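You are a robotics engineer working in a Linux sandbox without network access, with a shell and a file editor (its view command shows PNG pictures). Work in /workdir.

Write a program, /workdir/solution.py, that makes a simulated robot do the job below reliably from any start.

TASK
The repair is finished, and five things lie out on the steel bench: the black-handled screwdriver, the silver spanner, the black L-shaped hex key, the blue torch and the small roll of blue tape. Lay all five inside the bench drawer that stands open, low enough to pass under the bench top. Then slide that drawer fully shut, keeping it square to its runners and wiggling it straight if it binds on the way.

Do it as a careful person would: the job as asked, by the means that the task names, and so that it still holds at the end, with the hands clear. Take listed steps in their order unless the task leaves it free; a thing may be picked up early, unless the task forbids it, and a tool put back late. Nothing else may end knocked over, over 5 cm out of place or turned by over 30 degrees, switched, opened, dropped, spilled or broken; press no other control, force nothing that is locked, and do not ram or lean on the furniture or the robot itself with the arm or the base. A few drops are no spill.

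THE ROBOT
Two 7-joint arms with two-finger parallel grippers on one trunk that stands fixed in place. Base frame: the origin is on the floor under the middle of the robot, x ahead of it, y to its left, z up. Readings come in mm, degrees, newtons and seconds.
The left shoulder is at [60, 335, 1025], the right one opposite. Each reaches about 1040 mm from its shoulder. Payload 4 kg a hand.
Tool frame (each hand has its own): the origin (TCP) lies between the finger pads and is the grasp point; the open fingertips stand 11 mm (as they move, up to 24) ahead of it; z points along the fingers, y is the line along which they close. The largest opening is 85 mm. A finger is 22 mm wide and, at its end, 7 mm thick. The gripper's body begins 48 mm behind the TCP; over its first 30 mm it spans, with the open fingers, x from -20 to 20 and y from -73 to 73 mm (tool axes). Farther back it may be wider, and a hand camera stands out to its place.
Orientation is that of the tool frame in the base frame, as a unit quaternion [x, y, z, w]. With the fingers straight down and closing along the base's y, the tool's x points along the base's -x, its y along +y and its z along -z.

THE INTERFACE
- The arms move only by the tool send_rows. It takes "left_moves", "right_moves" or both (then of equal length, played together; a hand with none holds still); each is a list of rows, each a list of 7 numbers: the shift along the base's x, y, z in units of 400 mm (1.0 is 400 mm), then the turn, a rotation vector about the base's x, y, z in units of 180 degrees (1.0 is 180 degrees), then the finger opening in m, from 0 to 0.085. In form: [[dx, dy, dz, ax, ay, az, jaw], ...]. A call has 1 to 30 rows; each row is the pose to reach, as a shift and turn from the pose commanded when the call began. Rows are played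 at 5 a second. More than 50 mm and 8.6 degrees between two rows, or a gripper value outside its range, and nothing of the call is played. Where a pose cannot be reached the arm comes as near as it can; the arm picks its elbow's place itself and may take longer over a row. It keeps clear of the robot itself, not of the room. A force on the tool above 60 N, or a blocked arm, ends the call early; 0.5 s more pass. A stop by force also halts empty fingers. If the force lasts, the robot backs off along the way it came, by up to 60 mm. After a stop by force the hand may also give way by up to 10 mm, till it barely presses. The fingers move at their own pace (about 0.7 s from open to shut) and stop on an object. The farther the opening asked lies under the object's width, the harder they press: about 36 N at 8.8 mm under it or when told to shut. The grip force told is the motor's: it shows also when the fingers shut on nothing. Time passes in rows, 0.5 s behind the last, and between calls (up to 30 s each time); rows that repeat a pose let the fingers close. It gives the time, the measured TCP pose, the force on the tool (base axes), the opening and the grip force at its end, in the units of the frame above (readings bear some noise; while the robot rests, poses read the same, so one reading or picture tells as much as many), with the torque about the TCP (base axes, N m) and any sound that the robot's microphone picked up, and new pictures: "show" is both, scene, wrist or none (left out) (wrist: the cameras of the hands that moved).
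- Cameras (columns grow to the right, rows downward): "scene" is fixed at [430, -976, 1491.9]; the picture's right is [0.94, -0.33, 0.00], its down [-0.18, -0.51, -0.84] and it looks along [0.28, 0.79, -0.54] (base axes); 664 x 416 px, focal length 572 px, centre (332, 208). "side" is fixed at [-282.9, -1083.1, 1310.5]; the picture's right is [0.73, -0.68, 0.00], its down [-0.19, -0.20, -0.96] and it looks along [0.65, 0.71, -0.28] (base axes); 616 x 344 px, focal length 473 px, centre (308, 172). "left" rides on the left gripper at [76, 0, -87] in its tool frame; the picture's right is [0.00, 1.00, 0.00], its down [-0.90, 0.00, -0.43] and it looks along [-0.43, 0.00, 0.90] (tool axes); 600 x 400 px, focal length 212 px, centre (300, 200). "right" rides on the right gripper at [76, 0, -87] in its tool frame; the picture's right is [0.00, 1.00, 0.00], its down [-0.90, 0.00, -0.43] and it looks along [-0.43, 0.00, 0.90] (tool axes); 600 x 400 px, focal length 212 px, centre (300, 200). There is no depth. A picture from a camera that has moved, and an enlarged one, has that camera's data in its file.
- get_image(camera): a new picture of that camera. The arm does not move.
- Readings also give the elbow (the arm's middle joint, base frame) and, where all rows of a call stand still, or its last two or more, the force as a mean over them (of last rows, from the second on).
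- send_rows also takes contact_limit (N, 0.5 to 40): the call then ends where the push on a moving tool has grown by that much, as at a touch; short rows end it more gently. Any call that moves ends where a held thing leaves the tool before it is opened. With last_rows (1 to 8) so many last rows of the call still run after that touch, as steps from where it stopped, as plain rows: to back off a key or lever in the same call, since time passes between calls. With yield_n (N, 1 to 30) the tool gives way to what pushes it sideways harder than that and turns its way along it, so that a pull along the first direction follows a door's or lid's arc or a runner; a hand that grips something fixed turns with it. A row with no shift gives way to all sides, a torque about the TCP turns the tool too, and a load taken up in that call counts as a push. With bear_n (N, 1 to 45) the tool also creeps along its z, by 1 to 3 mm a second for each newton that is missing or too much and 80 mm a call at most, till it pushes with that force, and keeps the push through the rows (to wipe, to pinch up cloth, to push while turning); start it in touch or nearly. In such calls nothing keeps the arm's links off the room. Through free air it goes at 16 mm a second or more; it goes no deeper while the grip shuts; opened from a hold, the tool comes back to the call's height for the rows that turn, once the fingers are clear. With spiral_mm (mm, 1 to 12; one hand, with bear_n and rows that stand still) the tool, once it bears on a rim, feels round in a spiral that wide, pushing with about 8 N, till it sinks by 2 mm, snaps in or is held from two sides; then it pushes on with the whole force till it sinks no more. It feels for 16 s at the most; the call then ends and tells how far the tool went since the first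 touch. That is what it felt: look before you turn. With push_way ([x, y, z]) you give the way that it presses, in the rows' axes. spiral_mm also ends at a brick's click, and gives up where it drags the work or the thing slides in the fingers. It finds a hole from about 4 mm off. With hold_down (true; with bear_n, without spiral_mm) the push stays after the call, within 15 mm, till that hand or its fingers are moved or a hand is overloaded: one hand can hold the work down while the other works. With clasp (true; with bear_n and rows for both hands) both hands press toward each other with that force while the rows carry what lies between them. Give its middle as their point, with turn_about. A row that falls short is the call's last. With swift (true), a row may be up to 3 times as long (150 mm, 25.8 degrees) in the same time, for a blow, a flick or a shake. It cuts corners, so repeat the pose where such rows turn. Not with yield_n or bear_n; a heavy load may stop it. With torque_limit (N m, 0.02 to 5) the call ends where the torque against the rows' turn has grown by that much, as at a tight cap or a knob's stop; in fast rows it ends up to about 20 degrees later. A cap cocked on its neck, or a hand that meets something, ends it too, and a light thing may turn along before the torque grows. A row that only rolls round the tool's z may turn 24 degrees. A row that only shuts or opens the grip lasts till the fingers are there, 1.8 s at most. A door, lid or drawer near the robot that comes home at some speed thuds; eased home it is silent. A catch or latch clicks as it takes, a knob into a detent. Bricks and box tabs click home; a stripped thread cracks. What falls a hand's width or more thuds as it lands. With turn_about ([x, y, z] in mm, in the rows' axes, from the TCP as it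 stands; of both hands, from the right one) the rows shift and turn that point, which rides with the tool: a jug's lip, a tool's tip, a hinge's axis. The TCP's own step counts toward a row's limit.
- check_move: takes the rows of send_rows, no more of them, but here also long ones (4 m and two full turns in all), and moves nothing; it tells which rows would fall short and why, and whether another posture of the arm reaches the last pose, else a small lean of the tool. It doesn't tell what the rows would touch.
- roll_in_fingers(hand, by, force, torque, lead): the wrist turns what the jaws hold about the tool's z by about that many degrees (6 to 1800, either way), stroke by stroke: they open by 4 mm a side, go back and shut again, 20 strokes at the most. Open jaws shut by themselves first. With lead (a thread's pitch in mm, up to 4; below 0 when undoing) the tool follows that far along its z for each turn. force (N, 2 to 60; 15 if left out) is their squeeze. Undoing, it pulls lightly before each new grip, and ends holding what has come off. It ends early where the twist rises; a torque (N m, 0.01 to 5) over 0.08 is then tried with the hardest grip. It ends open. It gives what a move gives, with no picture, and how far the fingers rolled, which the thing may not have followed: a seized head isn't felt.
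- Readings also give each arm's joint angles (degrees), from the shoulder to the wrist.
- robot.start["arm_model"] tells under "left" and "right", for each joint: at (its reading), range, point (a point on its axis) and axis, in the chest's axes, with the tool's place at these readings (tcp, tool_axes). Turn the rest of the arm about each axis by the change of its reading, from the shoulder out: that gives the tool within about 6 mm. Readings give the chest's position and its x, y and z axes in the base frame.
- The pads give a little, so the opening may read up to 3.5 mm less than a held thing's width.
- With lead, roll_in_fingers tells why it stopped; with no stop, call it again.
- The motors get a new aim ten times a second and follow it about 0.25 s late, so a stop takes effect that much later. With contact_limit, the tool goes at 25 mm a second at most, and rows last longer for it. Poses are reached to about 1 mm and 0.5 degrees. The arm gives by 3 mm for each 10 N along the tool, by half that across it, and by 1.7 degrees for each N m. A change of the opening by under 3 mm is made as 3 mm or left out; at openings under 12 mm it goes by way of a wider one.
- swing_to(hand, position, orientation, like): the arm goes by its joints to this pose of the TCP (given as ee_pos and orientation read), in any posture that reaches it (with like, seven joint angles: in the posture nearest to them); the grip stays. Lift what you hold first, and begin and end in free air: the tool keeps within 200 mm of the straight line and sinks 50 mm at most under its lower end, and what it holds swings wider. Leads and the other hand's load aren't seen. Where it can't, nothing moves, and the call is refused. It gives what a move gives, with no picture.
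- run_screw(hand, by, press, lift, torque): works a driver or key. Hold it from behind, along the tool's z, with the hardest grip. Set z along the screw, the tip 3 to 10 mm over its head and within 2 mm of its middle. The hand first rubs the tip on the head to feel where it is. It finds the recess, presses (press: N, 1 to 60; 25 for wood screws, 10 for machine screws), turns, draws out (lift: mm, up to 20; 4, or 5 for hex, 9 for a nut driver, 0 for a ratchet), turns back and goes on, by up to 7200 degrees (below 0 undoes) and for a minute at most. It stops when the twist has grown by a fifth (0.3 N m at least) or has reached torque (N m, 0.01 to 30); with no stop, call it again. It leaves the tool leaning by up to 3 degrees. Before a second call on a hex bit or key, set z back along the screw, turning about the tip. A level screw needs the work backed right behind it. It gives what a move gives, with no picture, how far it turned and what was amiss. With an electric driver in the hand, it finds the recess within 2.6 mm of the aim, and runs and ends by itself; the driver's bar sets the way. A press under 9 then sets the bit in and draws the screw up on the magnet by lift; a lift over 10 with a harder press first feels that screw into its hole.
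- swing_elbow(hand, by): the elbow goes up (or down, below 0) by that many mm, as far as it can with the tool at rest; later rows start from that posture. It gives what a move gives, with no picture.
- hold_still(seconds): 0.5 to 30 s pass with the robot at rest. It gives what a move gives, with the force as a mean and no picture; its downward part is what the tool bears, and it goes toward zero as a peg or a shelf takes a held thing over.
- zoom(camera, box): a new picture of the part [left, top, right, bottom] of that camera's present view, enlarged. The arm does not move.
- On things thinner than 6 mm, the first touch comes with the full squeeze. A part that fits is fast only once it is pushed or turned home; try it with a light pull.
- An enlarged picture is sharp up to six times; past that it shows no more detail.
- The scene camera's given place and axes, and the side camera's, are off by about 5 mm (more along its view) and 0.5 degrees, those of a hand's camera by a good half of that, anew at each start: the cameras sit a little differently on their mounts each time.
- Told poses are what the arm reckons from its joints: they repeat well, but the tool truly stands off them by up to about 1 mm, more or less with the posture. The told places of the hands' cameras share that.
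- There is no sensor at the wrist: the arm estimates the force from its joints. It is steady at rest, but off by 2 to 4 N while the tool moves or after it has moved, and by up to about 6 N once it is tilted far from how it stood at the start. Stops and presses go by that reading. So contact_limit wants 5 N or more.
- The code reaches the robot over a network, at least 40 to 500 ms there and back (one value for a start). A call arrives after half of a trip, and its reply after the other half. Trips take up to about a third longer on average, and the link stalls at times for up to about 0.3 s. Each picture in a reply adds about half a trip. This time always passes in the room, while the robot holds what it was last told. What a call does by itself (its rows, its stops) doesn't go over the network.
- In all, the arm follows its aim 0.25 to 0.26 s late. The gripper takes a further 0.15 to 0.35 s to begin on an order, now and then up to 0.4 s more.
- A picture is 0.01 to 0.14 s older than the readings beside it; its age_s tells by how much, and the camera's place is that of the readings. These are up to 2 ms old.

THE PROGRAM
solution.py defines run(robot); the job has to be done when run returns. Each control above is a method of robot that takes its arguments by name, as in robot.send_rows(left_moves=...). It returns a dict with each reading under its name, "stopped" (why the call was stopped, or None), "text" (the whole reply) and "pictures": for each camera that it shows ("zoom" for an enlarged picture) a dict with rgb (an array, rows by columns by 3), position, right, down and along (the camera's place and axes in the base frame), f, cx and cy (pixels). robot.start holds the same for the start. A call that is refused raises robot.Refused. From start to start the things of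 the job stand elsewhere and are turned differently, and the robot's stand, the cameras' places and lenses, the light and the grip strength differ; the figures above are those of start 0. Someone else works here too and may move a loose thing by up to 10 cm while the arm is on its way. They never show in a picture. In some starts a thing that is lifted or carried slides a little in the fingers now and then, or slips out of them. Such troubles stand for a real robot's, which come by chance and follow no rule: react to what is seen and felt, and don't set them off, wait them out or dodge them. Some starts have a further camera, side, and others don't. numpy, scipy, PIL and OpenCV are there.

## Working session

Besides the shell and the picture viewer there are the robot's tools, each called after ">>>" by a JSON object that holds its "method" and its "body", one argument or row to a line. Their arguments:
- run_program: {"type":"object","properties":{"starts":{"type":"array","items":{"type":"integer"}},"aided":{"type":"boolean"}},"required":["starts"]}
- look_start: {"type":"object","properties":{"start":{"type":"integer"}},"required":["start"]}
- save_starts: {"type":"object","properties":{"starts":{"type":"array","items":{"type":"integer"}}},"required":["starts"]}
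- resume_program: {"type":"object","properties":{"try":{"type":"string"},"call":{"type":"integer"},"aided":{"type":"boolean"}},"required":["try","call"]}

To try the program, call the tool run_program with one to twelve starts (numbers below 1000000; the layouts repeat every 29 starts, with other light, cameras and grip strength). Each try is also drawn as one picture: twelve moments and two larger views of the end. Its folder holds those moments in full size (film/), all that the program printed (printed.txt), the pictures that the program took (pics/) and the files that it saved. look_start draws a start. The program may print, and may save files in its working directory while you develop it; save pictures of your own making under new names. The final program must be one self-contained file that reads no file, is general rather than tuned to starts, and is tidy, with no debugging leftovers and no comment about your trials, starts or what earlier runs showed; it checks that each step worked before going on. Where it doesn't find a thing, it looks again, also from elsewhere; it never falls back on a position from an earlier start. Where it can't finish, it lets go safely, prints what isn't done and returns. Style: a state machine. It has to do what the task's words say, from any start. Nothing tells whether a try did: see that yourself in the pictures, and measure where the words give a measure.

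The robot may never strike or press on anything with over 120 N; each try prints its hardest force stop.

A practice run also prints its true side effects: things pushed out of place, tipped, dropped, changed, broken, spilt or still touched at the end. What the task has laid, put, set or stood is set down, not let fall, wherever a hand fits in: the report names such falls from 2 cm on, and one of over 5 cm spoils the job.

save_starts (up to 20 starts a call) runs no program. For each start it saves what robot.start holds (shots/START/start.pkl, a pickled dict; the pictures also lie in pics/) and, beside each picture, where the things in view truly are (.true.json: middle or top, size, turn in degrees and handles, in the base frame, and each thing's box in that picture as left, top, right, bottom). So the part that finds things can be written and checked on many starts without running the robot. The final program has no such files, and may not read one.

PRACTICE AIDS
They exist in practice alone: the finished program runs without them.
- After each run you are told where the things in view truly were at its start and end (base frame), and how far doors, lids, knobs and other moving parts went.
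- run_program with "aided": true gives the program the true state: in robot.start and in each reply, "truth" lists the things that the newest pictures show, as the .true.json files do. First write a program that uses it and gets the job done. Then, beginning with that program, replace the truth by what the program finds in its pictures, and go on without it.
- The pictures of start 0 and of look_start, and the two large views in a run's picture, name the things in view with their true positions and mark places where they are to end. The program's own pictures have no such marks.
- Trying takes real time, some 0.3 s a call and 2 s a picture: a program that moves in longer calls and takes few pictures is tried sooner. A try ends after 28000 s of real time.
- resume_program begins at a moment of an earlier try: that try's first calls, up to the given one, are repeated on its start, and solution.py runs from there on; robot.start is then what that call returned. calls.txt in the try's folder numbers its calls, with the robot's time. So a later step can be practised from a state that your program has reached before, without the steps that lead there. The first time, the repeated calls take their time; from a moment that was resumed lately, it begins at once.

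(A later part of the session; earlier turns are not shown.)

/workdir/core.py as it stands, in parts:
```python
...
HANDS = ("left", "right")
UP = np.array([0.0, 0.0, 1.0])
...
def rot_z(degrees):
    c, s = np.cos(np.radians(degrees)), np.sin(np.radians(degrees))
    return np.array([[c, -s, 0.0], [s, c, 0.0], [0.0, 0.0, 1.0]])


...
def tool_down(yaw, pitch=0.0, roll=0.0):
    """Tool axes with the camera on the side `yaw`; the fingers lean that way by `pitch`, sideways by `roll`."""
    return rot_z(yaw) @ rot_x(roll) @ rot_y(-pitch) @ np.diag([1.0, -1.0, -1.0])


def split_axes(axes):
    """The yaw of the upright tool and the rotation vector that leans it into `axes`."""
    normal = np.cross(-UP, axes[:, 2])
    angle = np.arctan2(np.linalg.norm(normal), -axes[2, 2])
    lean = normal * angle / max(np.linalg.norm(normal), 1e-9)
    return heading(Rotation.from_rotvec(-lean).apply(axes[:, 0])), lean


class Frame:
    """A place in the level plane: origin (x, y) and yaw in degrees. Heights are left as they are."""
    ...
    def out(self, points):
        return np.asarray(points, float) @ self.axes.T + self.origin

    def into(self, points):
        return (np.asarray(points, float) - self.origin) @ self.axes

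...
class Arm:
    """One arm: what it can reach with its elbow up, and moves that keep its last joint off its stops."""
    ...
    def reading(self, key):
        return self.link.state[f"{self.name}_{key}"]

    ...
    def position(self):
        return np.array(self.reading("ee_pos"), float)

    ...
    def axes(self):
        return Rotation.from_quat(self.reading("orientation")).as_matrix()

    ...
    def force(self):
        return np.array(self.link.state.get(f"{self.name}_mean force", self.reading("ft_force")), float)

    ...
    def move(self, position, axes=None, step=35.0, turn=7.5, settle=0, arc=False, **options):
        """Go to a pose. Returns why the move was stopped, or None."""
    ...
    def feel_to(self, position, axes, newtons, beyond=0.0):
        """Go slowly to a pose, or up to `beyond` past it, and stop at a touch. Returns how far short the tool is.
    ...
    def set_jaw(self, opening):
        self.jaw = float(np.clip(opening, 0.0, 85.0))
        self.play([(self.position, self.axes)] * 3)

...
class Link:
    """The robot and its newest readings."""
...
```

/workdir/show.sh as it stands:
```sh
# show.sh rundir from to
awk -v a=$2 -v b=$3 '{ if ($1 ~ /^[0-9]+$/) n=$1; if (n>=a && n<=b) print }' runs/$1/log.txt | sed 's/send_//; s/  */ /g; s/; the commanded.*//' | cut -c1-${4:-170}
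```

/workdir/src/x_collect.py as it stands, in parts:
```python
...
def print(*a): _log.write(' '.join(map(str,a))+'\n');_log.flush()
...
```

View /workdir/v/a.png

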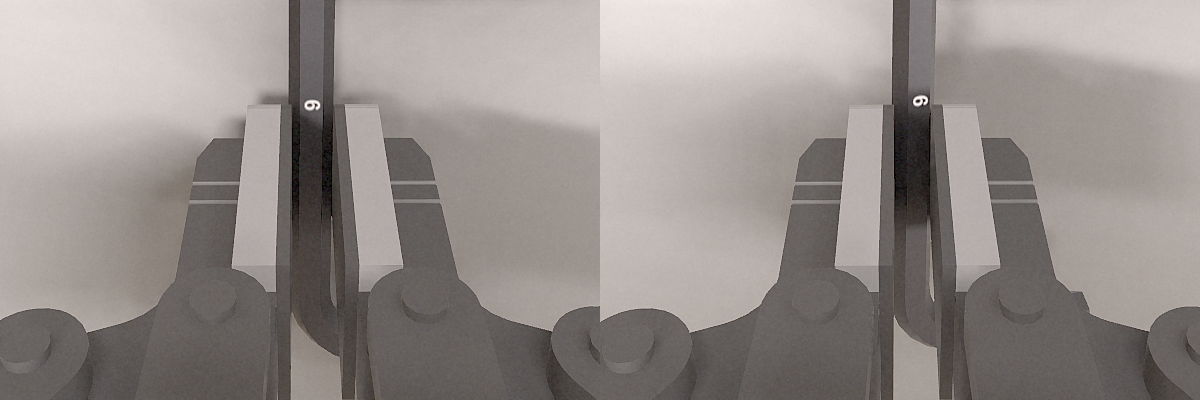

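```bash
cd /workdir; grep -A4 "STATE approach hex" runs/010_start2/log.txt | cut -c1-150;  grep -A4 "STATE approach hex" runs/012_start13/log.txt | head -5| cut -c1-150
cat > x1.py <<'E'

import pickle
np.set_printoptions(suppress=True)
def run(robot):
    link=Link(robot); arm=min((Arm(link,n) for n in HANDS),key=lambda a:a.position[2])
    def truth():
        o=robot.get_image(camera=arm.name)
        t=[t for t in o['truth'] if t['name']=='hex key']
        return t[0] if t else None
    def key():
        t=truth()
        if not t: return None
        return ((np.array(t['handles'][0])-arm.position)@arm.axes).round(1),t['tilt']
    t=truth(); p0=arm.position; rel=Frame(*t['centre'][:2],t['yaw']); off=rel.into(p0); dy=split_axes(arm.axes)[0]-t['yaw']; y0=split_axes(arm.axes)[0]
    home=p0*[1,1,0]+824.3*UP
    for k in range(10):
        jaw=0.0
        t=truth(); rel=Frame(*t['centre'][:2],t['yaw']); pos=rel.out(off)*[1,1,0]+824.3*UP; axes=tool_down(t['yaw']+dy)
        arm.jaw=30; arm.move(pos+20*UP,axes,settle=1); s=arm.feel_to(pos,axes,6.0,4.0)
        z=arm.position[2]
        arm.set_jaw(jaw); out=[k,z,arm.position[2],arm.force[2],arm.reading('width'),arm.reading('grip_force')]; t0=link.state['time_s']
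        for p,a,s in ((pos+32*UP,axes,10),(home+[40,100,32],axes,16),(home+[40,100,32],tool_down(y0+50),16),(home+[0,0,32],tool_down(y0),16)):
            st=arm.move(p,a,step=s,turn=6); out+=[arm.reading('width')]
            if st: out+=['SLIP',round(link.state['time_s']-t0)]; break
        print(*out,key())
        if not st: arm.feel_to(home,tool_down(y0),8.0)
        arm.set_jaw(20); arm.jaw=85; arm.move(arm.position+80*UP)
E
cat core.py x1.py > solution.py
```

```text
STATE approach hex key
   62 t141 send_ r 2  [ 105.4 -287.2  904.9] w 85.1 F [0.1, 0.4, -1.2] q3 24.8  
   63 t142 send_ r 3  [ 104.4 -287.5  869.2] w 85.1 F [-0.2, 0.2, 0.0] q3 25.7  
   64 get_image
  REFIT 0.93 [0.  0.3] -0.3
STATE approach hex key
   69 t164 send_ r 2  [ 102.2 -262.8  904.7] w 85.1 F [-1.4, -1.0, -0.8] q3 -15.9  
   70 t166 send_ r 3  [ 102.3 -264.4  869. ] w 85.1 F [0.3, -0.5, -2.5] q3 -15.0  
   71 get_image
  REFIT 0.92 [-0.7  1. ] 0.1
```

>>> {"method": "resume_program", "body": {
  "try": "010_start2",
  "call": 64,
  "aided": true
}}

```text
start 2: the program ran to its end; ended at 349 s after 133 calls; force stops 0; side effects: none; picture: runs/014_start2/film.png
truly, at the start (base frame, mm): hex key middle [669.0, -418.0, 803.0], turned -42.0 degrees; inside of the right bench drawer top [570.0, -148.0, 639.0], turned -90.0 degrees; cross screwdriver middle [803.0, 145.0, 815.0], turned 97.0 degrees; spanner middle [661.0, -183.0, 804.0], turned -87.0 degrees; insulating tape middle [812.0, -47.0, 809.0], turned -38.0 degrees; torch middle [930.0, -138.0, 822.0], turned 69.0 degrees; right bench drawer middle [468.0, -148.0, 673.0], slid to 260.0 (shut 0.0, open 340.0)
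truly, at the end (base frame, mm): hex key middle [668.0, -419.0, 803.0], turned -42.0 degrees; inside of the right bench drawer top [570.0, -148.0, 639.0], turned -90.0 degrees; cross screwdriver middle [436.0, -235.0, 654.0], turned 92.0 degrees; spanner middle [482.0, -132.0, 643.0], turned -89.0 degrees; insulating tape middle [812.0, -47.0, 809.0], turned -38.0 degrees; torch middle [930.0, -138.0, 822.0], turned 69.0 degrees; right bench drawer middle [468.0, -148.0, 673.0], slid to 260.0 (shut 0.0, open 340.0)
truly, parts that move: right bench drawer slides from 0 (shut) to 340 (open) mm: 260 at the start, 260 to 260 on the way, 260 at the end
0 823.8 824.9 5.41 7.8 33.9 7.8 7.8 7.8 7.8 (array([-18.7,   0.2,  22.1]), 0)
1 824.1 824.7 1.95 7.8 34.0 7.8 7.8 7.8 7.8 (array([-17.6,  -0.4,  20.9]), 0)
2 823.8 824.7 5.84 7.8 33.8 7.8 0.0 SLIP 3 (array([-8.4, 12.2, 53.8]), 0)
3 824.0 824.7 1.35 7.8 33.9 7.8 7.8 7.8 7.8 (array([-16.5,   0.6,  22.5]), 0)
4 824.0 824.5 2.36 7.8 33.7 7.8 7.8 7.8 7.8 (array([-17.2,   0. ,  22.4]), 0)
5 824.0 824.9 5.29 7.8 33.6 7.8 7.8 7.8 7.8 (array([-18. ,   0.6,  21.9]), 0)
6 823.8 824.6 1.77 7.8 34.1 7.8 7.8 7.8 7.8 (array([-17.4,  -0.1,  21. ]), 0)
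7 824.0 824.5 6.11 7.8 33.4 7.8 0.0 SLIP 3 (array([-12.6,   8.4,  52.2]), 0)
8 823.9 824.9 5.09 7.8 20.2 7.8 7.8 7.8 7.8 (array([-17.6,   0.1,  21.8]), 1)
9 824.1 824.6 1.11 7.8 33.9 7.8 7.8 7.8 7.8 (array([-17.2,   0.5,  21.5]), 1)
```

>>> {"method": "resume_program", "body": {
  "try": "012_start13",
  "call": 71,
  "aided": true
}}

```text
start 13: the program ran to its end; ended at 354 s after 126 calls; force stops 0; side effects: none; picture: runs/015_start13/film.png
truly, at the start (base frame, mm): hex key middle [570.0, -299.0, 803.0], turned -62.0 degrees; inside of the right bench drawer top [470.0, -48.0, 639.0], turned -90.0 degrees; cross screwdriver middle [703.0, 255.0, 815.0], turned 34.0 degrees; spanner middle [624.0, 18.0, 804.0], turned 136.0 degrees; insulating tape middle [515.0, 208.0, 809.0], turned -180.0 degrees; torch middle [748.0, -236.0, 822.0], turned 173.0 degrees; right bench drawer middle [368.0, -48.0, 673.0], slid to 260.0 (shut 0.0, open 340.0)
truly, at the end (base frame, mm): hex key middle [571.0, -299.0, 803.0], turned -62.0 degrees; inside of the right bench drawer top [470.0, -48.0, 639.0], turned -90.0 degrees; cross screwdriver middle [334.0, -142.0, 654.0], turned -91.0 degrees; spanner middle [383.0, -31.0, 643.0], turned 90.0 degrees; insulating tape middle [515.0, 208.0, 809.0], turned -180.0 degrees; torch middle [748.0, -236.0, 822.0], turned 173.0 degrees; right bench drawer middle [368.0, -48.0, 673.0], slid to 260.0 (shut 0.0, open 340.0)
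truly, parts that move: right bench drawer slides from 0 (shut) to 340 (open) mm: 260 at the start, 260 to 260 on the way, 260 at the end
0 824.4 825.1 -1.29 7.6 39.5 7.6 0.0 SLIP 4 (array([ 2. ,  1.5, 52.3]), 0)
1 824.3 824.9 -0.03 7.6 39.8 7.6 0.0 SLIP 3 (array([-8.7, -5.3, 52.6]), 0)
2 824.6 825.3 0.16 7.6 40.2 7.6 7.6 7.6 0.0 SLIP 6 (array([-50.4, -55.7,  53.9]), 0)
3 824.5 825.3 -1.0 7.6 40.0 7.6 7.6 7.6 7.6 (array([-16.5,   0.9,  22.3]), 0)
4 824.2 825.1 -0.32 7.6 39.6 7.6 7.6 7.6 7.6 (array([-16.4,   0.3,  21.7]), 0)
5 824.1 824.9 5.24 7.6 39.9 7.6 7.6 7.6 7.6 (array([-16.5,   0.5,  21.7]), 0)
6 824.4 824.9 -0.43 7.6 39.3 0.0 SLIP 1 (array([-17.2,  -4. ,  52.6]), 0)
7 824.4 824.9 -1.54 7.6 39.8 7.6 7.6 7.6 7.6 (array([-16.8,   0.4,  22. ]), 0)
8 824.2 825.0 -1.04 7.6 39.8 7.6 7.6 7.6 7.6 (array([-15.9,   0.5,  21.4]), 0)
9 824.2 825.0 5.24 7.6 39.4 7.6 7.6 7.6 7.6 (array([-16.7,   1.1,  21.7]), 0)
```

```bash
cd /workdir; grep -A4 "STATE approach screwd" runs/010_start2/log.txt runs/012_start13/log.txt | cut -c1-170;  grep -A1 "STATE inspect screwd" -A8 runs/010_start2/log.txt runs/012_start13/log.txt | grep GRIP
cat > x1.py <<'E'

import pickle
np.set_printoptions(suppress=True)
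def run(robot):
    link=Link(robot); arm=min((Arm(link,n) for n in HANDS),key=lambda a:a.position[2])
    o=robot.get_image(camera=arm.name)
    name=min((t for t in o['truth'] if t['name'] in('hex key','cross screwdriver','spanner','torch','insulating tape')),key=lambda t:np.linalg.norm(t['centre']-arm.position))['name']
    flat=name in('hex key','spanner')
    def truth():
        o=robot.get_image(camera=arm.name)
        t=[t for t in o['truth'] if t['name']==name]
        return t[0] if t else None
    def key():
        t=truth()
        if not t: return None
        return ((np.array(t['centre'])-arm.position)@arm.axes).round(1),t['tilt']
    t=truth(); p0=arm.position+45*arm.axes[:,2]; rel=Frame(*t['centre'][:2],t['yaw']); off=rel.into(p0); a0=arm.axes; y0=t['yaw']
    home=p0
    for k in range(12):
        jaw=0.0
        t=truth(); rel=Frame(*t['centre'][:2],t['yaw']); pos=rel.out(off); axes=rot_z(t['yaw']-y0)@a0
        arm.jaw=30 if flat else 60; arm.move(pos+30*UP,axes,settle=1); s=arm.feel_to(pos,axes,6.0,4.0*flat)
        z=arm.position[2]
        arm.set_jaw(jaw); out=[k,z,arm.position[2],arm.force[2],arm.reading('width'),arm.reading('grip_force')]; t0=link.state['time_s']
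        for p,a,s in ((pos+32*UP,axes,10),(home+[-60,0,32],axes,5),(home+[-60,0,32],rot_z(20)@a0,16),(home+[0,0,32],a0,8)):
            st=arm.move(p,a,step=s,turn=4); out+=[arm.reading('width')]
            if st: out+=['SLIP',round(link.state['time_s']-t0)]; break
        print(*out,key())
        if not st: arm.feel_to(home,a0,8.0)
        arm.set_jaw(20 if flat else 60); arm.jaw=85; arm.move(arm.position+60*UP)
E
cat core.py x1.py > solution.py
```

```text
runs/010_start2/log.txt:STATE approach screwdriver
runs/010_start2/log.txt-   16 t48 send_ l 3  [241.3 251.4 906. ] w 85.1 F [-2.4, 1.3, -0.9] q3 1.2  
runs/010_start2/log.txt-   17 t49 send_ l 3  [242.3 252.5 874.3] w 85.1 F [-0.9, 0.0, -0.3] q3 0.8  
runs/010_start2/log.txt-   18 get_image
runs/010_start2/log.txt-  REFIT 0.82 [ 0.3 -0.6] -0.1
--
runs/012_start13/log.txt:STATE approach screwdriver
runs/012_start13/log.txt-   22 t63 send_ l 2  [198.6 274.8 904.6] w 85.1 F [0.8, -1.2, 0.4] q3 -9.1  
runs/012_start13/log.txt-   23 t64 send_ l 3  [198.1 275.2 870.1] w 85.1 F [0.5, -0.6, 0.8] q3 -8.8  
runs/012_start13/log.txt-   24 get_image
runs/012_start13/log.txt-  REFIT 0.86 [-1.9  0.3] 0.2
runs/010_start2/log.txt-  GRIP left hold -46.0 turn 180.0 pitch 10 roll 12 open 57.0 firm True gap 99 pos [252.  245.4 831.3] place [-122.  -90.  654.] 90
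runs/012_start13/log.txt-  GRIP left hold -46.0 turn 0.0 pitch 0 roll 0 open 57.0 firm True gap 99 pos [198.3 274.7 825.5] place [-125.  -90.  654.] -90
```

>>> {"method": "resume_program", "body": {
  "try": "010_start2",
  "call": 18,
  "aided": true
}}

```text
start 2: the program ran to its end; ended at 305 s after 163 calls; force stops 0; side effects: none; picture: runs/016_start2/film.png
truly, at the start (base frame, mm): hex key middle [669.0, -418.0, 803.0], turned -42.0 degrees; inside of the right bench drawer top [570.0, -148.0, 639.0], turned -90.0 degrees; cross screwdriver middle [803.0, 145.0, 815.0], turned 97.0 degrees; spanner middle [661.0, -183.0, 804.0], turned -87.0 degrees; insulating tape middle [812.0, -47.0, 809.0], turned -38.0 degrees; torch middle [930.0, -138.0, 822.0], turned 69.0 degrees; right bench drawer middle [468.0, -148.0, 673.0], slid to 260.0 (shut 0.0, open 340.0)
truly, at the end (base frame, mm): hex key middle [669.0, -418.0, 803.0], turned -42.0 degrees; inside of the right bench drawer top [570.0, -148.0, 639.0], turned -90.0 degrees; cross screwdriver middle [804.0, 145.0, 808.0], turned 99.0 degrees; spanner middle [661.0, -183.0, 804.0], turned -87.0 degrees; insulating tape middle [812.0, -47.0, 809.0], turned -38.0 degrees; torch middle [930.0, -138.0, 822.0], turned 69.0 degrees; right bench drawer middle [468.0, -148.0, 673.0], slid to 260.0 (shut 0.0, open 340.0); marker cap middle [1122.0, 213.0, 808.0], turned 8.0 degrees; felt marker middle [1115.0, 266.0, 808.0], turned 8.0 degrees; empty syringe tub middle [1190.0, -20.0, 848.0], turned -88.0 degrees
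truly, parts that move: right bench drawer slides from 0 (shut) to 340 (open) mm: 260 at the start, 260 to 260 on the way, 260 at the end; tare button slides from 0 (shut) to 2 (open) mm: -0 at the start, -0 to -0 on the way, -0 at the end
0 830.7 831.0 0.08 33.3 33.6 33.3 33.3 33.3 33.3 (array([-46.7,   2.5,   8. ]), 4)
1 830.6 830.7 -0.93 32.6 33.4 32.6 32.6 32.6 32.6 (array([-46.2,   2.4,   7.6]), 2)
2 830.4 831.4 -0.75 32.6 34.0 32.9 32.6 32.6 32.6 (array([-46.9,   2.9,   8.6]), 2)
3 830.4 830.9 0.14 32.9 33.6 32.9 32.9 32.9 13.3 SLIP 9 (array([-52. ,  65.4,  33.5]), 157)
4 830.3 830.4 -0.55 34.4 33.5 34.4 34.4 34.4 34.4 (array([-49.3,   5.9,  14. ]), 156)
5 831.8 831.1 -0.89 34.4 33.5 34.4 34.4 34.4 34.4 (array([-49. ,   4.8,  15.1]), 156)
6 831.7 832.1 -3.15 34.4 34.0 0.0 SLIP 1 (array([-53.1,  12.4,  44.4]), 157)
7 830.8 831.2 -0.35 34.4 33.9 34.4 34.4 34.4 34.4 (array([-48.6,   5. ,  14.6]), 156)
8 830.6 830.9 -0.27 34.4 34.0 34.4 34.4 34.4 34.4 (array([-48.6,   5.4,  15.1]), 156)
9 829.8 830.7 0.11 34.4 33.5 34.4 34.4 34.4 34.4 (array([-49.1,   4.7,  15.7]), 156)
10 831.2 831.1 1.16 34.4 34.5 34.4 34.4 34.4 34.4 (array([-47.2,   4.8,  15.4]), 156)
11 832.0 832.1 0.54 34.4 34.4 34.4 34.4 34.4 34.4 (array([-48.8,   4.2,  15.5]), 157)
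```

>>> {"method": "resume_program", "body": {
  "try": "012_start13",
  "call": 24,
  "aided": true
}}

```text
start 13: the program ran to its end; ended at 330 s after 170 calls; force stops 0; side effects: none; picture: runs/017_start13/film.png
truly, at the start (base frame, mm): hex key middle [570.0, -299.0, 803.0], turned -62.0 degrees; inside of the right bench drawer top [470.0, -48.0, 639.0], turned -90.0 degrees; cross screwdriver middle [703.0, 255.0, 815.0], turned 34.0 degrees; spanner middle [624.0, 18.0, 804.0], turned 136.0 degrees; insulating tape middle [515.0, 208.0, 809.0], turned -180.0 degrees; torch middle [748.0, -236.0, 822.0], turned 173.0 degrees; right bench drawer middle [368.0, -48.0, 673.0], slid to 260.0 (shut 0.0, open 340.0)
truly, at the end (base frame, mm): hex key middle [570.0, -299.0, 803.0], turned -62.0 degrees; inside of the right bench drawer top [470.0, -48.0, 639.0], turned -90.0 degrees; cross screwdriver middle [702.0, 255.0, 815.0], turned 32.0 degrees; spanner middle [624.0, 18.0, 804.0], turned 136.0 degrees; insulating tape middle [515.0, 208.0, 809.0], turned -180.0 degrees; torch middle [748.0, -236.0, 822.0], turned 173.0 degrees; right bench drawer middle [368.0, -48.0, 673.0], slid to 260.0 (shut 0.0, open 340.0); marker cap middle [1022.0, 313.0, 808.0], turned 8.0 degrees; felt marker middle [1015.0, 366.0, 808.0], turned 8.0 degrees; sponge middle [760.0, 650.0, 816.0]
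truly, parts that move: right bench drawer slides from 0 (shut) to 340 (open) mm: 260 at the start, 260 to 260 on the way, 260 at the end
0 825.7 826.2 1.45 33.6 38.8 33.6 33.6 33.6 33.6 (array([51.9,  1.3, 11.4]), 1)
1 825.6 826.1 1.64 33.6 39.6 33.6 33.6 33.6 33.6 (array([51.5,  1.1, 10.2]), 1)
2 825.9 826.2 2.58 33.6 39.1 33.6 33.6 33.6 33.6 (array([51.5,  1.5, 11.5]), 1)
3 826.6 826.7 1.45 33.2 39.7 33.2 33.2 33.2 33.2 (array([51.4,  0.8, 11.3]), 1)
4 825.0 825.3 0.45 33.6 39.1 33.6 33.6 33.6 33.6 (array([51.1,  1.4, 10. ]), 1)
5 826.1 826.2 2.44 33.6 39.2 33.6 33.6 33.6 33.6 (array([51.2,  1.4, 11.1]), 1)
6 825.2 825.7 1.91 33.6 39.8 33.6 33.6 33.6 33.6 (array([52.1,  1.5, 10.6]), 0)
7 825.6 825.4 0.97 33.6 40.1 33.6 33.6 33.6 33.6 (array([52.1,  0.3, 10.2]), 0)
8 826.1 826.5 1.66 33.6 39.4 33.6 33.6 33.6 33.6 (array([50.3,  1.9, 11.3]), 1)
9 825.6 826.0 1.75 33.6 39.5 33.6 33.6 33.6 33.6 (array([53.4,  1. , 10.6]), 0)
10 825.3 825.9 0.08 33.2 39.6 33.2 33.2 33.2 33.2 (array([51.3,  0.9, 11.2]), 1)
11 825.7 826.0 0.98 33.6 40.1 33.6 33.6 33.6 33.6 (array([50. ,  1.6, 10.5]), 0)
```

```bash
cd /workdir; sed -i 's/jaw=0.0/jaw=5.0/; s/range(12)/range(10)/' x1.py; cat core.py x1.py > solution.py
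```

```text
(no output)
```

>>> {"method": "resume_program", "body": {
  "try": "012_start13",
  "call": 71,
  "aided": true
}}

```text
start 13: the program ran to its end; ended at 394 s after 142 calls; force stops 0; side effects: none; picture: runs/018_start13/film.png
truly, at the start (base frame, mm): hex key middle [570.0, -299.0, 803.0], turned -62.0 degrees; inside of the right bench drawer top [470.0, -48.0, 639.0], turned -90.0 degrees; cross screwdriver middle [703.0, 255.0, 815.0], turned 34.0 degrees; spanner middle [624.0, 18.0, 804.0], turned 136.0 degrees; insulating tape middle [515.0, 208.0, 809.0], turned -180.0 degrees; torch middle [748.0, -236.0, 822.0], turned 173.0 degrees; right bench drawer middle [368.0, -48.0, 673.0], slid to 260.0 (shut 0.0, open 340.0)
truly, at the end (base frame, mm): hex key middle [571.0, -299.0, 803.0], turned -62.0 degrees; inside of the right bench drawer top [470.0, -48.0, 639.0], turned -90.0 degrees; cross screwdriver middle [334.0, -142.0, 654.0], turned -91.0 degrees; spanner middle [383.0, -31.0, 643.0], turned 90.0 degrees; insulating tape middle [515.0, 208.0, 809.0], turned -180.0 degrees; torch middle [748.0, -236.0, 822.0], turned 173.0 degrees; right bench drawer middle [368.0, -48.0, 673.0], slid to 260.0 (shut 0.0, open 340.0)
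truly, parts that move: right bench drawer slides from 0 (shut) to 340 (open) mm: 260 at the start, 260 to 260 on the way, 260 at the end
0 824.5 825.1 -1.02 7.6 32.8 7.6 7.6 7.6 7.6 (array([ -7. , -14.3,  21.7]), 0)
1 824.2 824.9 1.12 7.6 33.8 7.6 7.6 7.6 7.6 (array([ -7.9, -13.5,  22.7]), 0)
2 824.4 824.9 0.65 7.6 33.5 7.6 7.6 7.6 7.6 (array([ -6.7, -13.8,  22.1]), 0)
3 824.4 825.1 0.57 7.6 32.8 7.6 7.6 7.6 7.6 (array([ -8.2, -13.7,  22.1]), 1)
4 824.3 825.1 -1.11 7.6 32.9 7.6 7.6 7.6 7.6 (array([ -8.1, -13.8,  22.2]), 0)
5 824.3 824.8 5.67 7.6 31.4 7.6 7.6 7.6 7.6 (array([ -8.1, -13.6,  22. ]), 0)
6 824.3 824.8 -0.15 7.6 32.1 7.6 7.6 7.6 7.6 (array([ -7.5, -14. ,  22.5]), 0)
7 824.5 825.0 -0.57 7.6 32.4 7.6 7.6 7.6 7.6 (array([ -7. , -14.2,  21.9]), 0)
8 824.3 825.0 -0.37 7.6 31.6 7.6 7.6 7.6 7.6 (array([ -6.3, -13.7,  21.8]), 1)
9 824.3 825.1 -1.24 7.6 33.0 7.6 7.6 7.6 7.6 (array([ -6.5, -14.2,  22.5]), 0)
```

```bash
cd /workdir; sed -i 's/jaw=5.0/jaw=0.0/' x1.py; cat core.py x1.py > solution.py
```

```text
(no output)
```

>>> {"method": "resume_program", "body": {
  "try": "012_start13",
  "call": 71,
  "aided": true
}}

```text
start 13: the program ran to its end; ended at 381 s after 136 calls; force stops 0; side effects: none; picture: runs/019_start13/film.png
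truly, at the start (base frame, mm): hex key middle [570.0, -299.0, 803.0], turned -62.0 degrees; inside of the right bench drawer top [470.0, -48.0, 639.0], turned -90.0 degrees; cross screwdriver middle [703.0, 255.0, 815.0], turned 34.0 degrees; spanner middle [624.0, 18.0, 804.0], turned 136.0 degrees; insulating tape middle [515.0, 208.0, 809.0], turned -180.0 degrees; torch middle [748.0, -236.0, 822.0], turned 173.0 degrees; right bench drawer middle [368.0, -48.0, 673.0], slid to 260.0 (shut 0.0, open 340.0)
truly, at the end (base frame, mm): hex key middle [571.0, -298.0, 803.0], turned -62.0 degrees; inside of the right bench drawer top [470.0, -48.0, 639.0], turned -90.0 degrees; cross screwdriver middle [334.0, -142.0, 654.0], turned -91.0 degrees; spanner middle [383.0, -31.0, 643.0], turned 90.0 degrees; insulating tape middle [515.0, 208.0, 809.0], turned -180.0 degrees; torch middle [748.0, -236.0, 822.0], turned 173.0 degrees; right bench drawer middle [368.0, -48.0, 673.0], slid to 260.0 (shut 0.0, open 340.0)
truly, parts that move: right bench drawer slides from 0 (shut) to 340 (open) mm: 260 at the start, 260 to 260 on the way, 260 at the end
0 824.2 824.9 -0.56 7.6 39.5 7.6 7.6 7.6 7.6 (array([ -6.8, -13.5,  21.4]), 0)
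1 824.3 825.0 0.47 7.6 39.9 7.6 7.6 7.6 7.6 (array([ -6.3, -14. ,  22.5]), 0)
2 824.3 825.0 -1.78 7.6 39.6 7.6 7.6 7.6 7.6 (array([ -6.9, -13.4,  21.8]), 0)
3 824.3 825.1 1.03 7.6 39.5 7.6 7.6 7.6 0.0 SLIP 8 (array([-17.9, -36.9,  53.3]), 0)
4 824.3 825.0 -1.53 7.6 39.6 7.6 7.6 7.6 7.6 (array([ -7.1, -13.6,  21.5]), 0)
5 824.4 825.1 -1.22 7.6 39.3 7.6 7.6 7.6 7.6 (array([ -6.7, -13.8,  21.5]), 0)
6 824.4 825.1 0.08 7.6 39.7 0.4 0.0 SLIP 2 (array([-24.7, -39.1,  52.2]), 0)
7 824.4 825.2 -0.51 7.6 39.8 7.6 7.6 7.6 7.6 (array([ -7.3, -13.7,  22. ]), 0)
8 824.2 825.0 0.22 7.6 39.3 7.6 7.6 7.6 7.6 (array([ -7.5, -13.9,  22.1]), 0)
9 824.4 825.0 -0.29 7.6 40.1 7.6 7.6 7.6 7.6 (array([ -7.8, -13.8,  21.8]), 0)
```

```bash
cd /workdir; sed 's/jaw=0.0/jaw=5.0/' runs/015_start13/solution.py > solution.py; grep -n "jaw=" solution.py | tail -5
```

```text
1188:    def travel(self, arm, position, axes, jaw=85.0):
1552:        jaw=5.0
1554:        arm.jaw=30; arm.move(pos+20*UP,axes,settle=1); s=arm.feel_to(pos,axes,6.0,4.0)
1562:        arm.set_jaw(20); arm.jaw=85; arm.move(arm.position+80*UP)
```

>>> {"method": "resume_program", "body": {
  "try": "012_start13",
  "call": 71,
  "aided": true
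}}

```text
start 13: the program ran to its end; ended at 370 s after 134 calls; force stops 0; side effects: tool hex key tipped; picture: runs/020_start13/film.png
truly, at the start (base frame, mm): hex key middle [570.0, -299.0, 803.0], turned -62.0 degrees; inside of the right bench drawer top [470.0, -48.0, 639.0], turned -90.0 degrees; cross screwdriver middle [703.0, 255.0, 815.0], turned 34.0 degrees; spanner middle [624.0, 18.0, 804.0], turned 136.0 degrees; insulating tape middle [515.0, 208.0, 809.0], turned -180.0 degrees; torch middle [748.0, -236.0, 822.0], turned 173.0 degrees; right bench drawer middle [368.0, -48.0, 673.0], slid to 260.0 (shut 0.0, open 340.0)
truly, at the end (base frame, mm): hex key middle [534.0, -270.0, 803.0], turned -68.0 degrees; inside of the right bench drawer top [470.0, -48.0, 639.0], turned -90.0 degrees; cross screwdriver middle [334.0, -142.0, 654.0], turned -91.0 degrees; spanner middle [383.0, -31.0, 643.0], turned 90.0 degrees; insulating tape middle [515.0, 208.0, 809.0], turned -180.0 degrees; torch middle [748.0, -236.0, 822.0], turned 173.0 degrees; right bench drawer middle [368.0, -48.0, 673.0], slid to 260.0 (shut 0.0, open 340.0)
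truly, parts that move: right bench drawer slides from 0 (shut) to 340 (open) mm: 260 at the start, 260 to 260 on the way, 260 at the end
0 824.3 825.0 -0.79 7.6 33.0 7.6 7.6 7.6 4.8 SLIP 8 (array([-25.8, -31.2,  54. ]), 0)
1 824.4 824.9 2.28 7.6 35.6 7.6 7.6 7.6 7.6 (array([-15.9,   0.5,  22. ]), 0)
2 824.1 824.9 0.42 7.6 31.0 6.8 6.8 6.8 4.8 SLIP 7 (array([-26.9, -32.6,  53.5]), 0)
3 824.7 825.1 -1.58 7.6 31.7 7.6 7.6 7.6 7.6 (array([-16.4,   0.5,  22.3]), 0)
4 824.2 825.0 3.87 7.6 31.7 7.6 7.6 7.6 7.6 (array([-16.8,   0.4,  22.4]), 0)
5 824.3 824.9 0.83 7.6 32.6 7.6 7.6 7.6 7.6 (array([-16.4,   0.6,  21.6]), 0)
6 824.4 825.0 -1.02 7.6 32.8 7.6 7.6 7.6 7.6 (array([-16.7,   0.8,  21.8]), 0)
7 824.4 825.0 0.33 7.6 33.3 7.6 7.6 7.6 7.6 (array([-16. ,   0.5,  21.7]), 0)
8 824.1 825.2 -1.0 7.6 33.3 7.6 4.4 SLIP 3 (array([-4.1, 55. , 53.4]), 180)
9 824.4 824.9 0.46 5.5 0.0 5.5 5.5 5.5 5.5 (array([-58.6, -10.4,  52.9]), 180)
```

```bash
cd /workdir; for r in 010_start1 010_start3 010_start5 011_start7 011_start12 012_start6; do echo $r $(grep -A4 "STATE approach hex" runs/$r/log.txt | grep get_image | tail -1); done
cat > x1.py <<'E'

def run(robot):
    link=Link(robot); arm=min((Arm(link,n) for n in HANDS),key=lambda a:a.position[2])
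    def truth():
        o=robot.get_image(camera=arm.name)
        t=[t for t in o['truth'] if t['name']=='hex key']
        return t[0] if t else None
    t=truth(); p0=arm.position+45*arm.axes[:,2]; rel=Frame(*t['centre'][:2],t['yaw']); off=rel.into(p0); y0=t['yaw']; a0=arm.axes
    home=p0; out=[]
    for k in range(16):
        t=truth()
        if t is None or t['tilt']>90: out.append('FLIP'); break
        rel=Frame(*t['centre'][:2],t['yaw']); pos=rel.out(off); axes=rot_z(t['yaw']-y0)@a0
        arm.jaw=30; arm.move(pos+20*UP,axes,settle=1); s=arm.feel_to(pos,axes,6.0,4.0)
        arm.set_jaw(0.0); t0=link.state['time_s']; g=arm.reading('grip_force'); w=arm.reading('width')
        for p,a,s in ((pos+32*UP,axes,10),(home+[0,100,32],axes,16),(home+[0,100,32],rot_z(30)@a0,16),(home+[0,0,32],a0,16)):
            st=arm.move(p,a,step=s,turn=6)
            if st: break
        out.append(f"S{link.state['time_s']-t0:.0f}" if st else arm.reading('width'))
        if not st: arm.feel_to(home,a0,8.0)
        arm.set_jaw(20); arm.jaw=85; arm.move(arm.position+80*UP)
    print(g,*out)
E
cat core.py x1.py > solution.py
```

```text
010_start1 75 get_image
010_start3 69 get_image
010_start5 76 get_image
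011_start7 65 get_image
011_start12 73 get_image
012_start6 107 get_image
```

>>> {"method": "resume_program", "body": {
  "try": "010_start3",
  "call": 69,
  "aided": true
}}

```text
start 3: the program ran to its end; ended at 546 s after 209 calls; force stops 0; side effects: none; picture: runs/021_start3/film.png
truly, at the start (base frame, mm): hex key middle [734.0, -258.0, 803.0], turned -117.0 degrees; inside of the right bench drawer top [470.0, -48.0, 639.0], turned -90.0 degrees; cross screwdriver middle [655.0, -14.0, 815.0], turned 11.0 degrees; spanner middle [502.0, -82.0, 804.0], turned 77.0 degrees; insulating tape middle [627.0, 233.0, 809.0], turned -41.0 degrees; torch middle [836.0, -13.0, 822.0], turned -95.0 degrees; right bench drawer middle [368.0, -48.0, 673.0], slid to 260.0 (shut 0.0, open 340.0)
truly, at the end (base frame, mm): hex key middle [732.0, -258.0, 803.0], turned -117.0 degrees; inside of the right bench drawer top [470.0, -48.0, 639.0], turned -90.0 degrees; cross screwdriver middle [336.0, -146.0, 654.0], turned -90.0 degrees; spanner middle [383.0, -28.0, 643.0], turned 91.0 degrees; insulating tape middle [627.0, 233.0, 809.0], turned -41.0 degrees; torch middle [836.0, -13.0, 822.0], turned -95.0 degrees; right bench drawer middle [368.0, -48.0, 673.0], slid to 260.0 (shut 0.0, open 340.0); full syringe tray middle [1080.0, -230.0, 875.0], turned -90.0 degrees; full syringe tub middle [1080.0, -230.0, 848.0], turned -90.0 degrees
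truly, parts that move: right bench drawer slides from 0 (shut) to 340 (open) mm: 260 at the start, 260 to 260 on the way, 260 at the end
30.0 7.1 7.1 7.1 7.1 7.1 7.1 7.1 7.1 7.8 7.1 7.1 7.1 7.8 7.8 7.1 7.1
```

>>> {"method": "resume_program", "body": {
  "try": "010_start5",
  "call": 76,
  "aided": true
}}

```text
start 5: the program ran to its end; ended at 560 s after 209 calls; force stops 0; side effects: none; picture: runs/022_start5/film.png
truly, at the start (base frame, mm): hex key middle [656.0, -265.0, 803.0], turned -92.0 degrees; inside of the right bench drawer top [620.0, 2.0, 639.0], turned -90.0 degrees; cross screwdriver middle [746.0, 340.0, 815.0], turned -8.0 degrees; spanner middle [853.0, -190.0, 804.0], turned 35.0 degrees; insulating tape middle [834.0, 115.0, 809.0], turned 63.0 degrees; torch middle [845.0, -23.0, 822.0], turned -177.0 degrees; right bench drawer middle [518.0, 2.0, 673.0], slid to 260.0 (shut 0.0, open 340.0)
truly, at the end (base frame, mm): hex key middle [655.0, -266.0, 803.0], turned -93.0 degrees; inside of the right bench drawer top [620.0, 2.0, 639.0], turned -90.0 degrees; cross screwdriver middle [487.0, 90.0, 654.0], turned -92.0 degrees; spanner middle [533.0, 20.0, 643.0], turned 90.0 degrees; insulating tape middle [834.0, 115.0, 809.0], turned 63.0 degrees; torch middle [845.0, -23.0, 822.0], turned -177.0 degrees; right bench drawer middle [518.0, 2.0, 673.0], slid to 260.0 (shut 0.0, open 340.0)
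truly, parts that move: right bench drawer slides from 0 (shut) to 340 (open) mm: 260 at the start, 260 to 260 on the way, 260 at the end
38.5 7.6 7.6 7.6 7.6 7.6 7.6 7.6 7.6 7.6 7.6 7.6 7.6 7.6 7.6 7.6 7.6
```

>>> {"method": "resume_program", "body": {
  "try": "011_start7",
  "call": 65,
  "aided": true
}}

```text
start 7: the program ran to its end; ended at 470 s after 209 calls; force stops 0; side effects: none; picture: runs/023_start7/film.png
truly, at the start (base frame, mm): hex key middle [597.0, -238.0, 803.0], turned 9.0 degrees; inside of the right bench drawer top [570.0, 52.0, 639.0], turned -90.0 degrees; cross screwdriver middle [690.0, 353.0, 815.0], turned 58.0 degrees; spanner middle [623.0, 101.0, 804.0], turned -166.0 degrees; insulating tape middle [876.0, 263.0, 809.0], turned -18.0 degrees; torch middle [784.0, -37.0, 822.0], turned 177.0 degrees; right bench drawer middle [468.0, 52.0, 673.0], slid to 260.0 (shut 0.0, open 340.0)
truly, at the end (base frame, mm): hex key middle [596.0, -240.0, 803.0], turned 9.0 degrees; inside of the right bench drawer top [570.0, 52.0, 639.0], turned -90.0 degrees; cross screwdriver middle [439.0, 138.0, 654.0], turned -89.0 degrees; spanner middle [483.0, 71.0, 643.0], turned 91.0 degrees; insulating tape middle [876.0, 263.0, 809.0], turned -18.0 degrees; torch middle [784.0, -37.0, 822.0], turned 177.0 degrees; right bench drawer middle [468.0, 52.0, 673.0], slid to 260.0 (shut 0.0, open 340.0)
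truly, parts that move: right bench drawer slides from 0 (shut) to 340 (open) mm: 260 at the start, 260 to 260 on the way, 260 at the end
32.8 7.7 7.7 7.7 7.7 7.7 7.7 7.7 7.7 7.7 7.7 7.7 7.7 7.7 7.7 7.7 7.7
```

>>> {"method": "resume_program", "body": {
  "try": "011_start12",
  "call": 73,
  "aided": true
}}

```text
start 12: the program ran to its end; ended at 534 s after 209 calls; force stops 0; side effects: none; picture: runs/024_start12/film.png
truly, at the start (base frame, mm): hex key middle [515.0, -881.0, 803.0], turned -173.0 degrees; inside of the right bench drawer top [546.0, -472.0, 639.0], turned -135.0 degrees; cross screwdriver middle [865.0, -342.0, 815.0], turned 30.0 degrees; spanner middle [663.0, -428.0, 804.0], turned 4.0 degrees; insulating tape middle [844.0, -518.0, 809.0], turned 171.0 degrees; torch middle [829.0, -670.0, 822.0], turned 144.0 degrees; right bench drawer middle [474.0, -400.0, 673.0], slid to 260.0 (shut 0.0, open 340.0)
truly, at the end (base frame, mm): hex key middle [514.0, -880.0, 803.0], turned -174.0 degrees; inside of the right bench drawer top [546.0, -472.0, 639.0], turned -135.0 degrees; cross screwdriver middle [386.0, -442.0, 654.0], turned -135.0 degrees; spanner middle [500.0, -400.0, 643.0], turned 46.0 degrees; insulating tape middle [844.0, -518.0, 809.0], turned 171.0 degrees; torch middle [829.0, -670.0, 822.0], turned 144.0 degrees; right bench drawer middle [474.0, -400.0, 673.0], slid to 260.0 (shut 0.0, open 340.0); full syringe tray middle [849.0, -1032.0, 875.0], turned -135.0 degrees; full syringe tub middle [849.0, -1032.0, 848.0], turned -135.0 degrees
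truly, parts that move: right bench drawer slides from 0 (shut) to 340 (open) mm: 260 at the start, 260 to 260 on the way, 260 at the end
37.6 7.6 7.6 7.6 7.3 7.3 7.6 7.6 7.6 7.3 7.6 7.6 7.6 7.3 7.6 7.3 7.6
```

```bash
cd /workdir; sh show.sh 012_start14 112 152 200
```

```text
 112 get_image
 SEEN to 0.90 [330. -51.] [3. 3.] | sc* 0.93 [-125. 93.] [ 1. -1.] | sp* 0.47 [-78. 24.] [-3. -1.] | he* 0.89 [ -62. -133.] [2. 1.] | ta* 0.84 [-71. 146.] [ 2. -1.]
STATE choose tape
STATE inspect torch
 113 t279 l 16 [ -77.5 511.4 1015.4] w 85.3 F [0.6, -1.3, 1.5] q3 -1.5 
 114 t283 l 16 [-405. 798.3 1045. ] w 85.3 F [0.1, -2.2, -0.2] q3 22.2 
 115 t288 r 19 [ 6.4 -557.3 979.4] w 85.3 F [2.7, 1.9, 0.9] q3 -5.3 
 116 t293 r 18 [227.6 -68.8 917. ] w 85.3 F [0.2, 2.4, -0.5] q3 0.1 
 117 get_image
 SEEN to 0.93 [327. -52.] [1. 2.] | sc* 0.93 [-125. 93.] [ 1. -1.] | sp* 0.47 [-78. 24.] [-3. -1.] | he* 0.89 [ -62. -133.] [2. 1.] | ta* 0.84 [-71. 146.] [ 2. -1.]
 GRIP right hold 66.0 turn 180.0 pitch 40 roll 0 open 68.0 firm False gap 99 pos [257.3 -49.7 825.8] place [ 90. -170. 819.] -132
STATE approach torch
 118 t295 r 2 [229. -49.5 905. ] w 85.3 F [1.6, 2.8, 0.7] q3 11.9 
 119 t297 r 3 [227.9 -47.4 857.8] w 85.3 F [-0.1, 3.3, 2.0] q3 12.9 
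 120 t298 r 2 [228.3 -48.2 861.8] w 85.3 F [-0.1, 2.8, -0.6] q3 12.7 
 121 get_image
 REFIT 0.91 [-2.3 1. ] 0.6
STATE grasp torch
 122 t301 r 3 [228.2 -48.1 861.3] w 68.4 F [-0.1, 2.8, -0.6] q3 12.7 
 123 t303 r 8 6.0 [253.1 -49.7 832.9] w 68.4 F [2.1, 2.0, 1.6] q3 12.0 
 124 t305 r 6 6.0 [256.3 -49.7 824.9] w 68.4 F [0.4, 2.0, 0.8] q3 12.4 
 125 t308 r 3 [256.5 -49.5 824.7] w 43.7 F [-0.6, 3.4, -0.6] q3 12.3 
STATE carry torch
 126 t309 r 4 [257.4 -49.5 857.9] w 43.7 F [-0.7, 2.1, -2.6] q3 11.7 
 127 t314 r 18 [ 43.7 -221.3 857.8] w 35.6 F [0.1, 3.1, 0.6] q3 -51.4 
STATE set_down torch
 128 t316 r 5 8.0 [ 44.8 -222.2 855. ] w 0.0 F [0.1, 2.9, 1.1] q3 -51.1 row 3 (right hand): TOUCH 
 129 t317 r 5 8.0 [ 43.9 -222.2 849.4] w 0.0 F [1.2, 2.8, 0.9] q3 -50.8 row 4 (right hand): TOUCH 
 130 t319 r 4 8.0 [ 44.4 -221.5 846.3] w 0.0 F [1.0, 3.6, 0.0] q3 -50.5 row 4 (right hand): TOUCH 
 131 t320 r 3 8.0 [ 43.3 -221.2 834.2] w 0.0 F [1.1, 3.6, 0.4] q3 -50.2 
 132 t322 r 6 8.0 [ 43.8 -222. 825.2] w 0.0 F [1.2, 2.4, -0.7] q3 -49.4 
 133 t324 r 3 [ 43.8 -222.1 825.5] w 54.9 F [0.6, 2.7, -0.6] q3 -49.4 
 134 t326 r 4 [ 43.5 -222. 866. ] w 54.9 F [0.4, 2.6, 0.9] q3 -51.5 
 135 t327 r 2 [ 43.7 -222.8 905.1] w 54.9 F [2.1, 2.1, 0.7] q3 -53.5 
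STATE choose torch
STATE inspect torch
 136 t330 r 6 [ 44.2 -222.6 905.4] w 85.3 F [2.7, 0.1, -0.3] q3 -30.8 
 137 t331 r 2 [ 69.8 -192.1 956.8] w 85.3 F [1.3, 1.6, -1.2] q3 -29.2 
 138 get_image
 SEEN to 0.86 [ 146. -197.] [-3. -1.] | sc* 0.93 [-125. 93.] [ 1. -1.] | sp* 0.47 [-78. 24.] [-3. -1.] | he* 0.89 [ -62. -133.] [2. 1.] | ta* 0.84 [-71. 146.] [ 2. -1.]
 GRIP right hold 2.0 turn 180.0 pitch 10 roll 0 open 54.0 firm True gap 99 pos [ 142.2 -197. 827.2] place [-127. -108. 658.] -90
STATE inspect torch
 139 t334 r 7 [ 103.6 -196.4 954. ] w 85.3 F [1.1, 1.0, -1.6] q3 -22.1 
 140 get_image
 SEEN to 0.81 [ 139. -194.] [-10. 2.] | sc* 0.93 [-125. 93.] [ 1. -1.] | sp* 0.47 [-78. 24.] [-3. -1.] | he* 0.89 [ -62. -133.] [2. 1.] | ta* 0.84 [-71. 146.] [ 2. -1.]
 GRIP right hold 2.0 turn 180.0 pitch 10 roll 0 open 54.0 firm True gap 99 pos [ 135.4 -193.5 827.2] place [-127. -108. 658.] -90
STATE approach torch
 141 t336 r 2 [ 127.7 -193.3 904.9] w 85.3 F [1.5, 2.7, 0.2] q3 -23.6 
 142 t337 r 3 [ 127.4 -193.3 871.8] w 85.3 F [0.7, 1.7, 0.2] q3 -23.1 
 143 get_image
 REFIT 0.77 [4.4 0.3] 0.1
STATE grasp torch
 144 t340 r 3 [ 127.4 -192.9 871.8] w 54.3 F [0.7, 1.8, 0.2] q3 -23.2 
 145 t342 r 8 6.0 [ 133.7 -194. 834.6] w 54.3 F [-0.4, 2.3, 1.1] q3 -22.0 
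 146 t344 r 5 6.0 [ 135.6 -192.7 827.2] w 54.3 F [2.0, 1.8, 0.7] q3 -22.2 
 147 t346 r 3 [ 135.7 -192.7 827.6] w 29.6 F [1.4, 1.3, 1.9] q3 -22.2 
STATE carry torch
 148 t347 r 4 [ 135.6 -193.4 858.8] w 29.6 F [3.0, 2.2, -1.8] q3 -22.3 
 149 t349 r 6 [ 100.3 -111.6 859.8] w 29.6 F [0.0, 1.7, -2.9] q3 -20.7 
 150 t352 r 16 [ 100. -111.7 858.9] w 0.0 F [2.4, 4.1, 1.1] q3 -35.5 row 11 (right hand): the held thing left the tool 
STATE recover torch
 151 t354 r 3 [ 99.9 -111.6 858.9] w 41.1 F [0.9, 3.1, -0.4] q3 -35.4 
 152 t356 r 4 [ 99.8 -112. 899. ] w 41.1 F [0.7, 2.8, 0.6] q3 -35.2 
```

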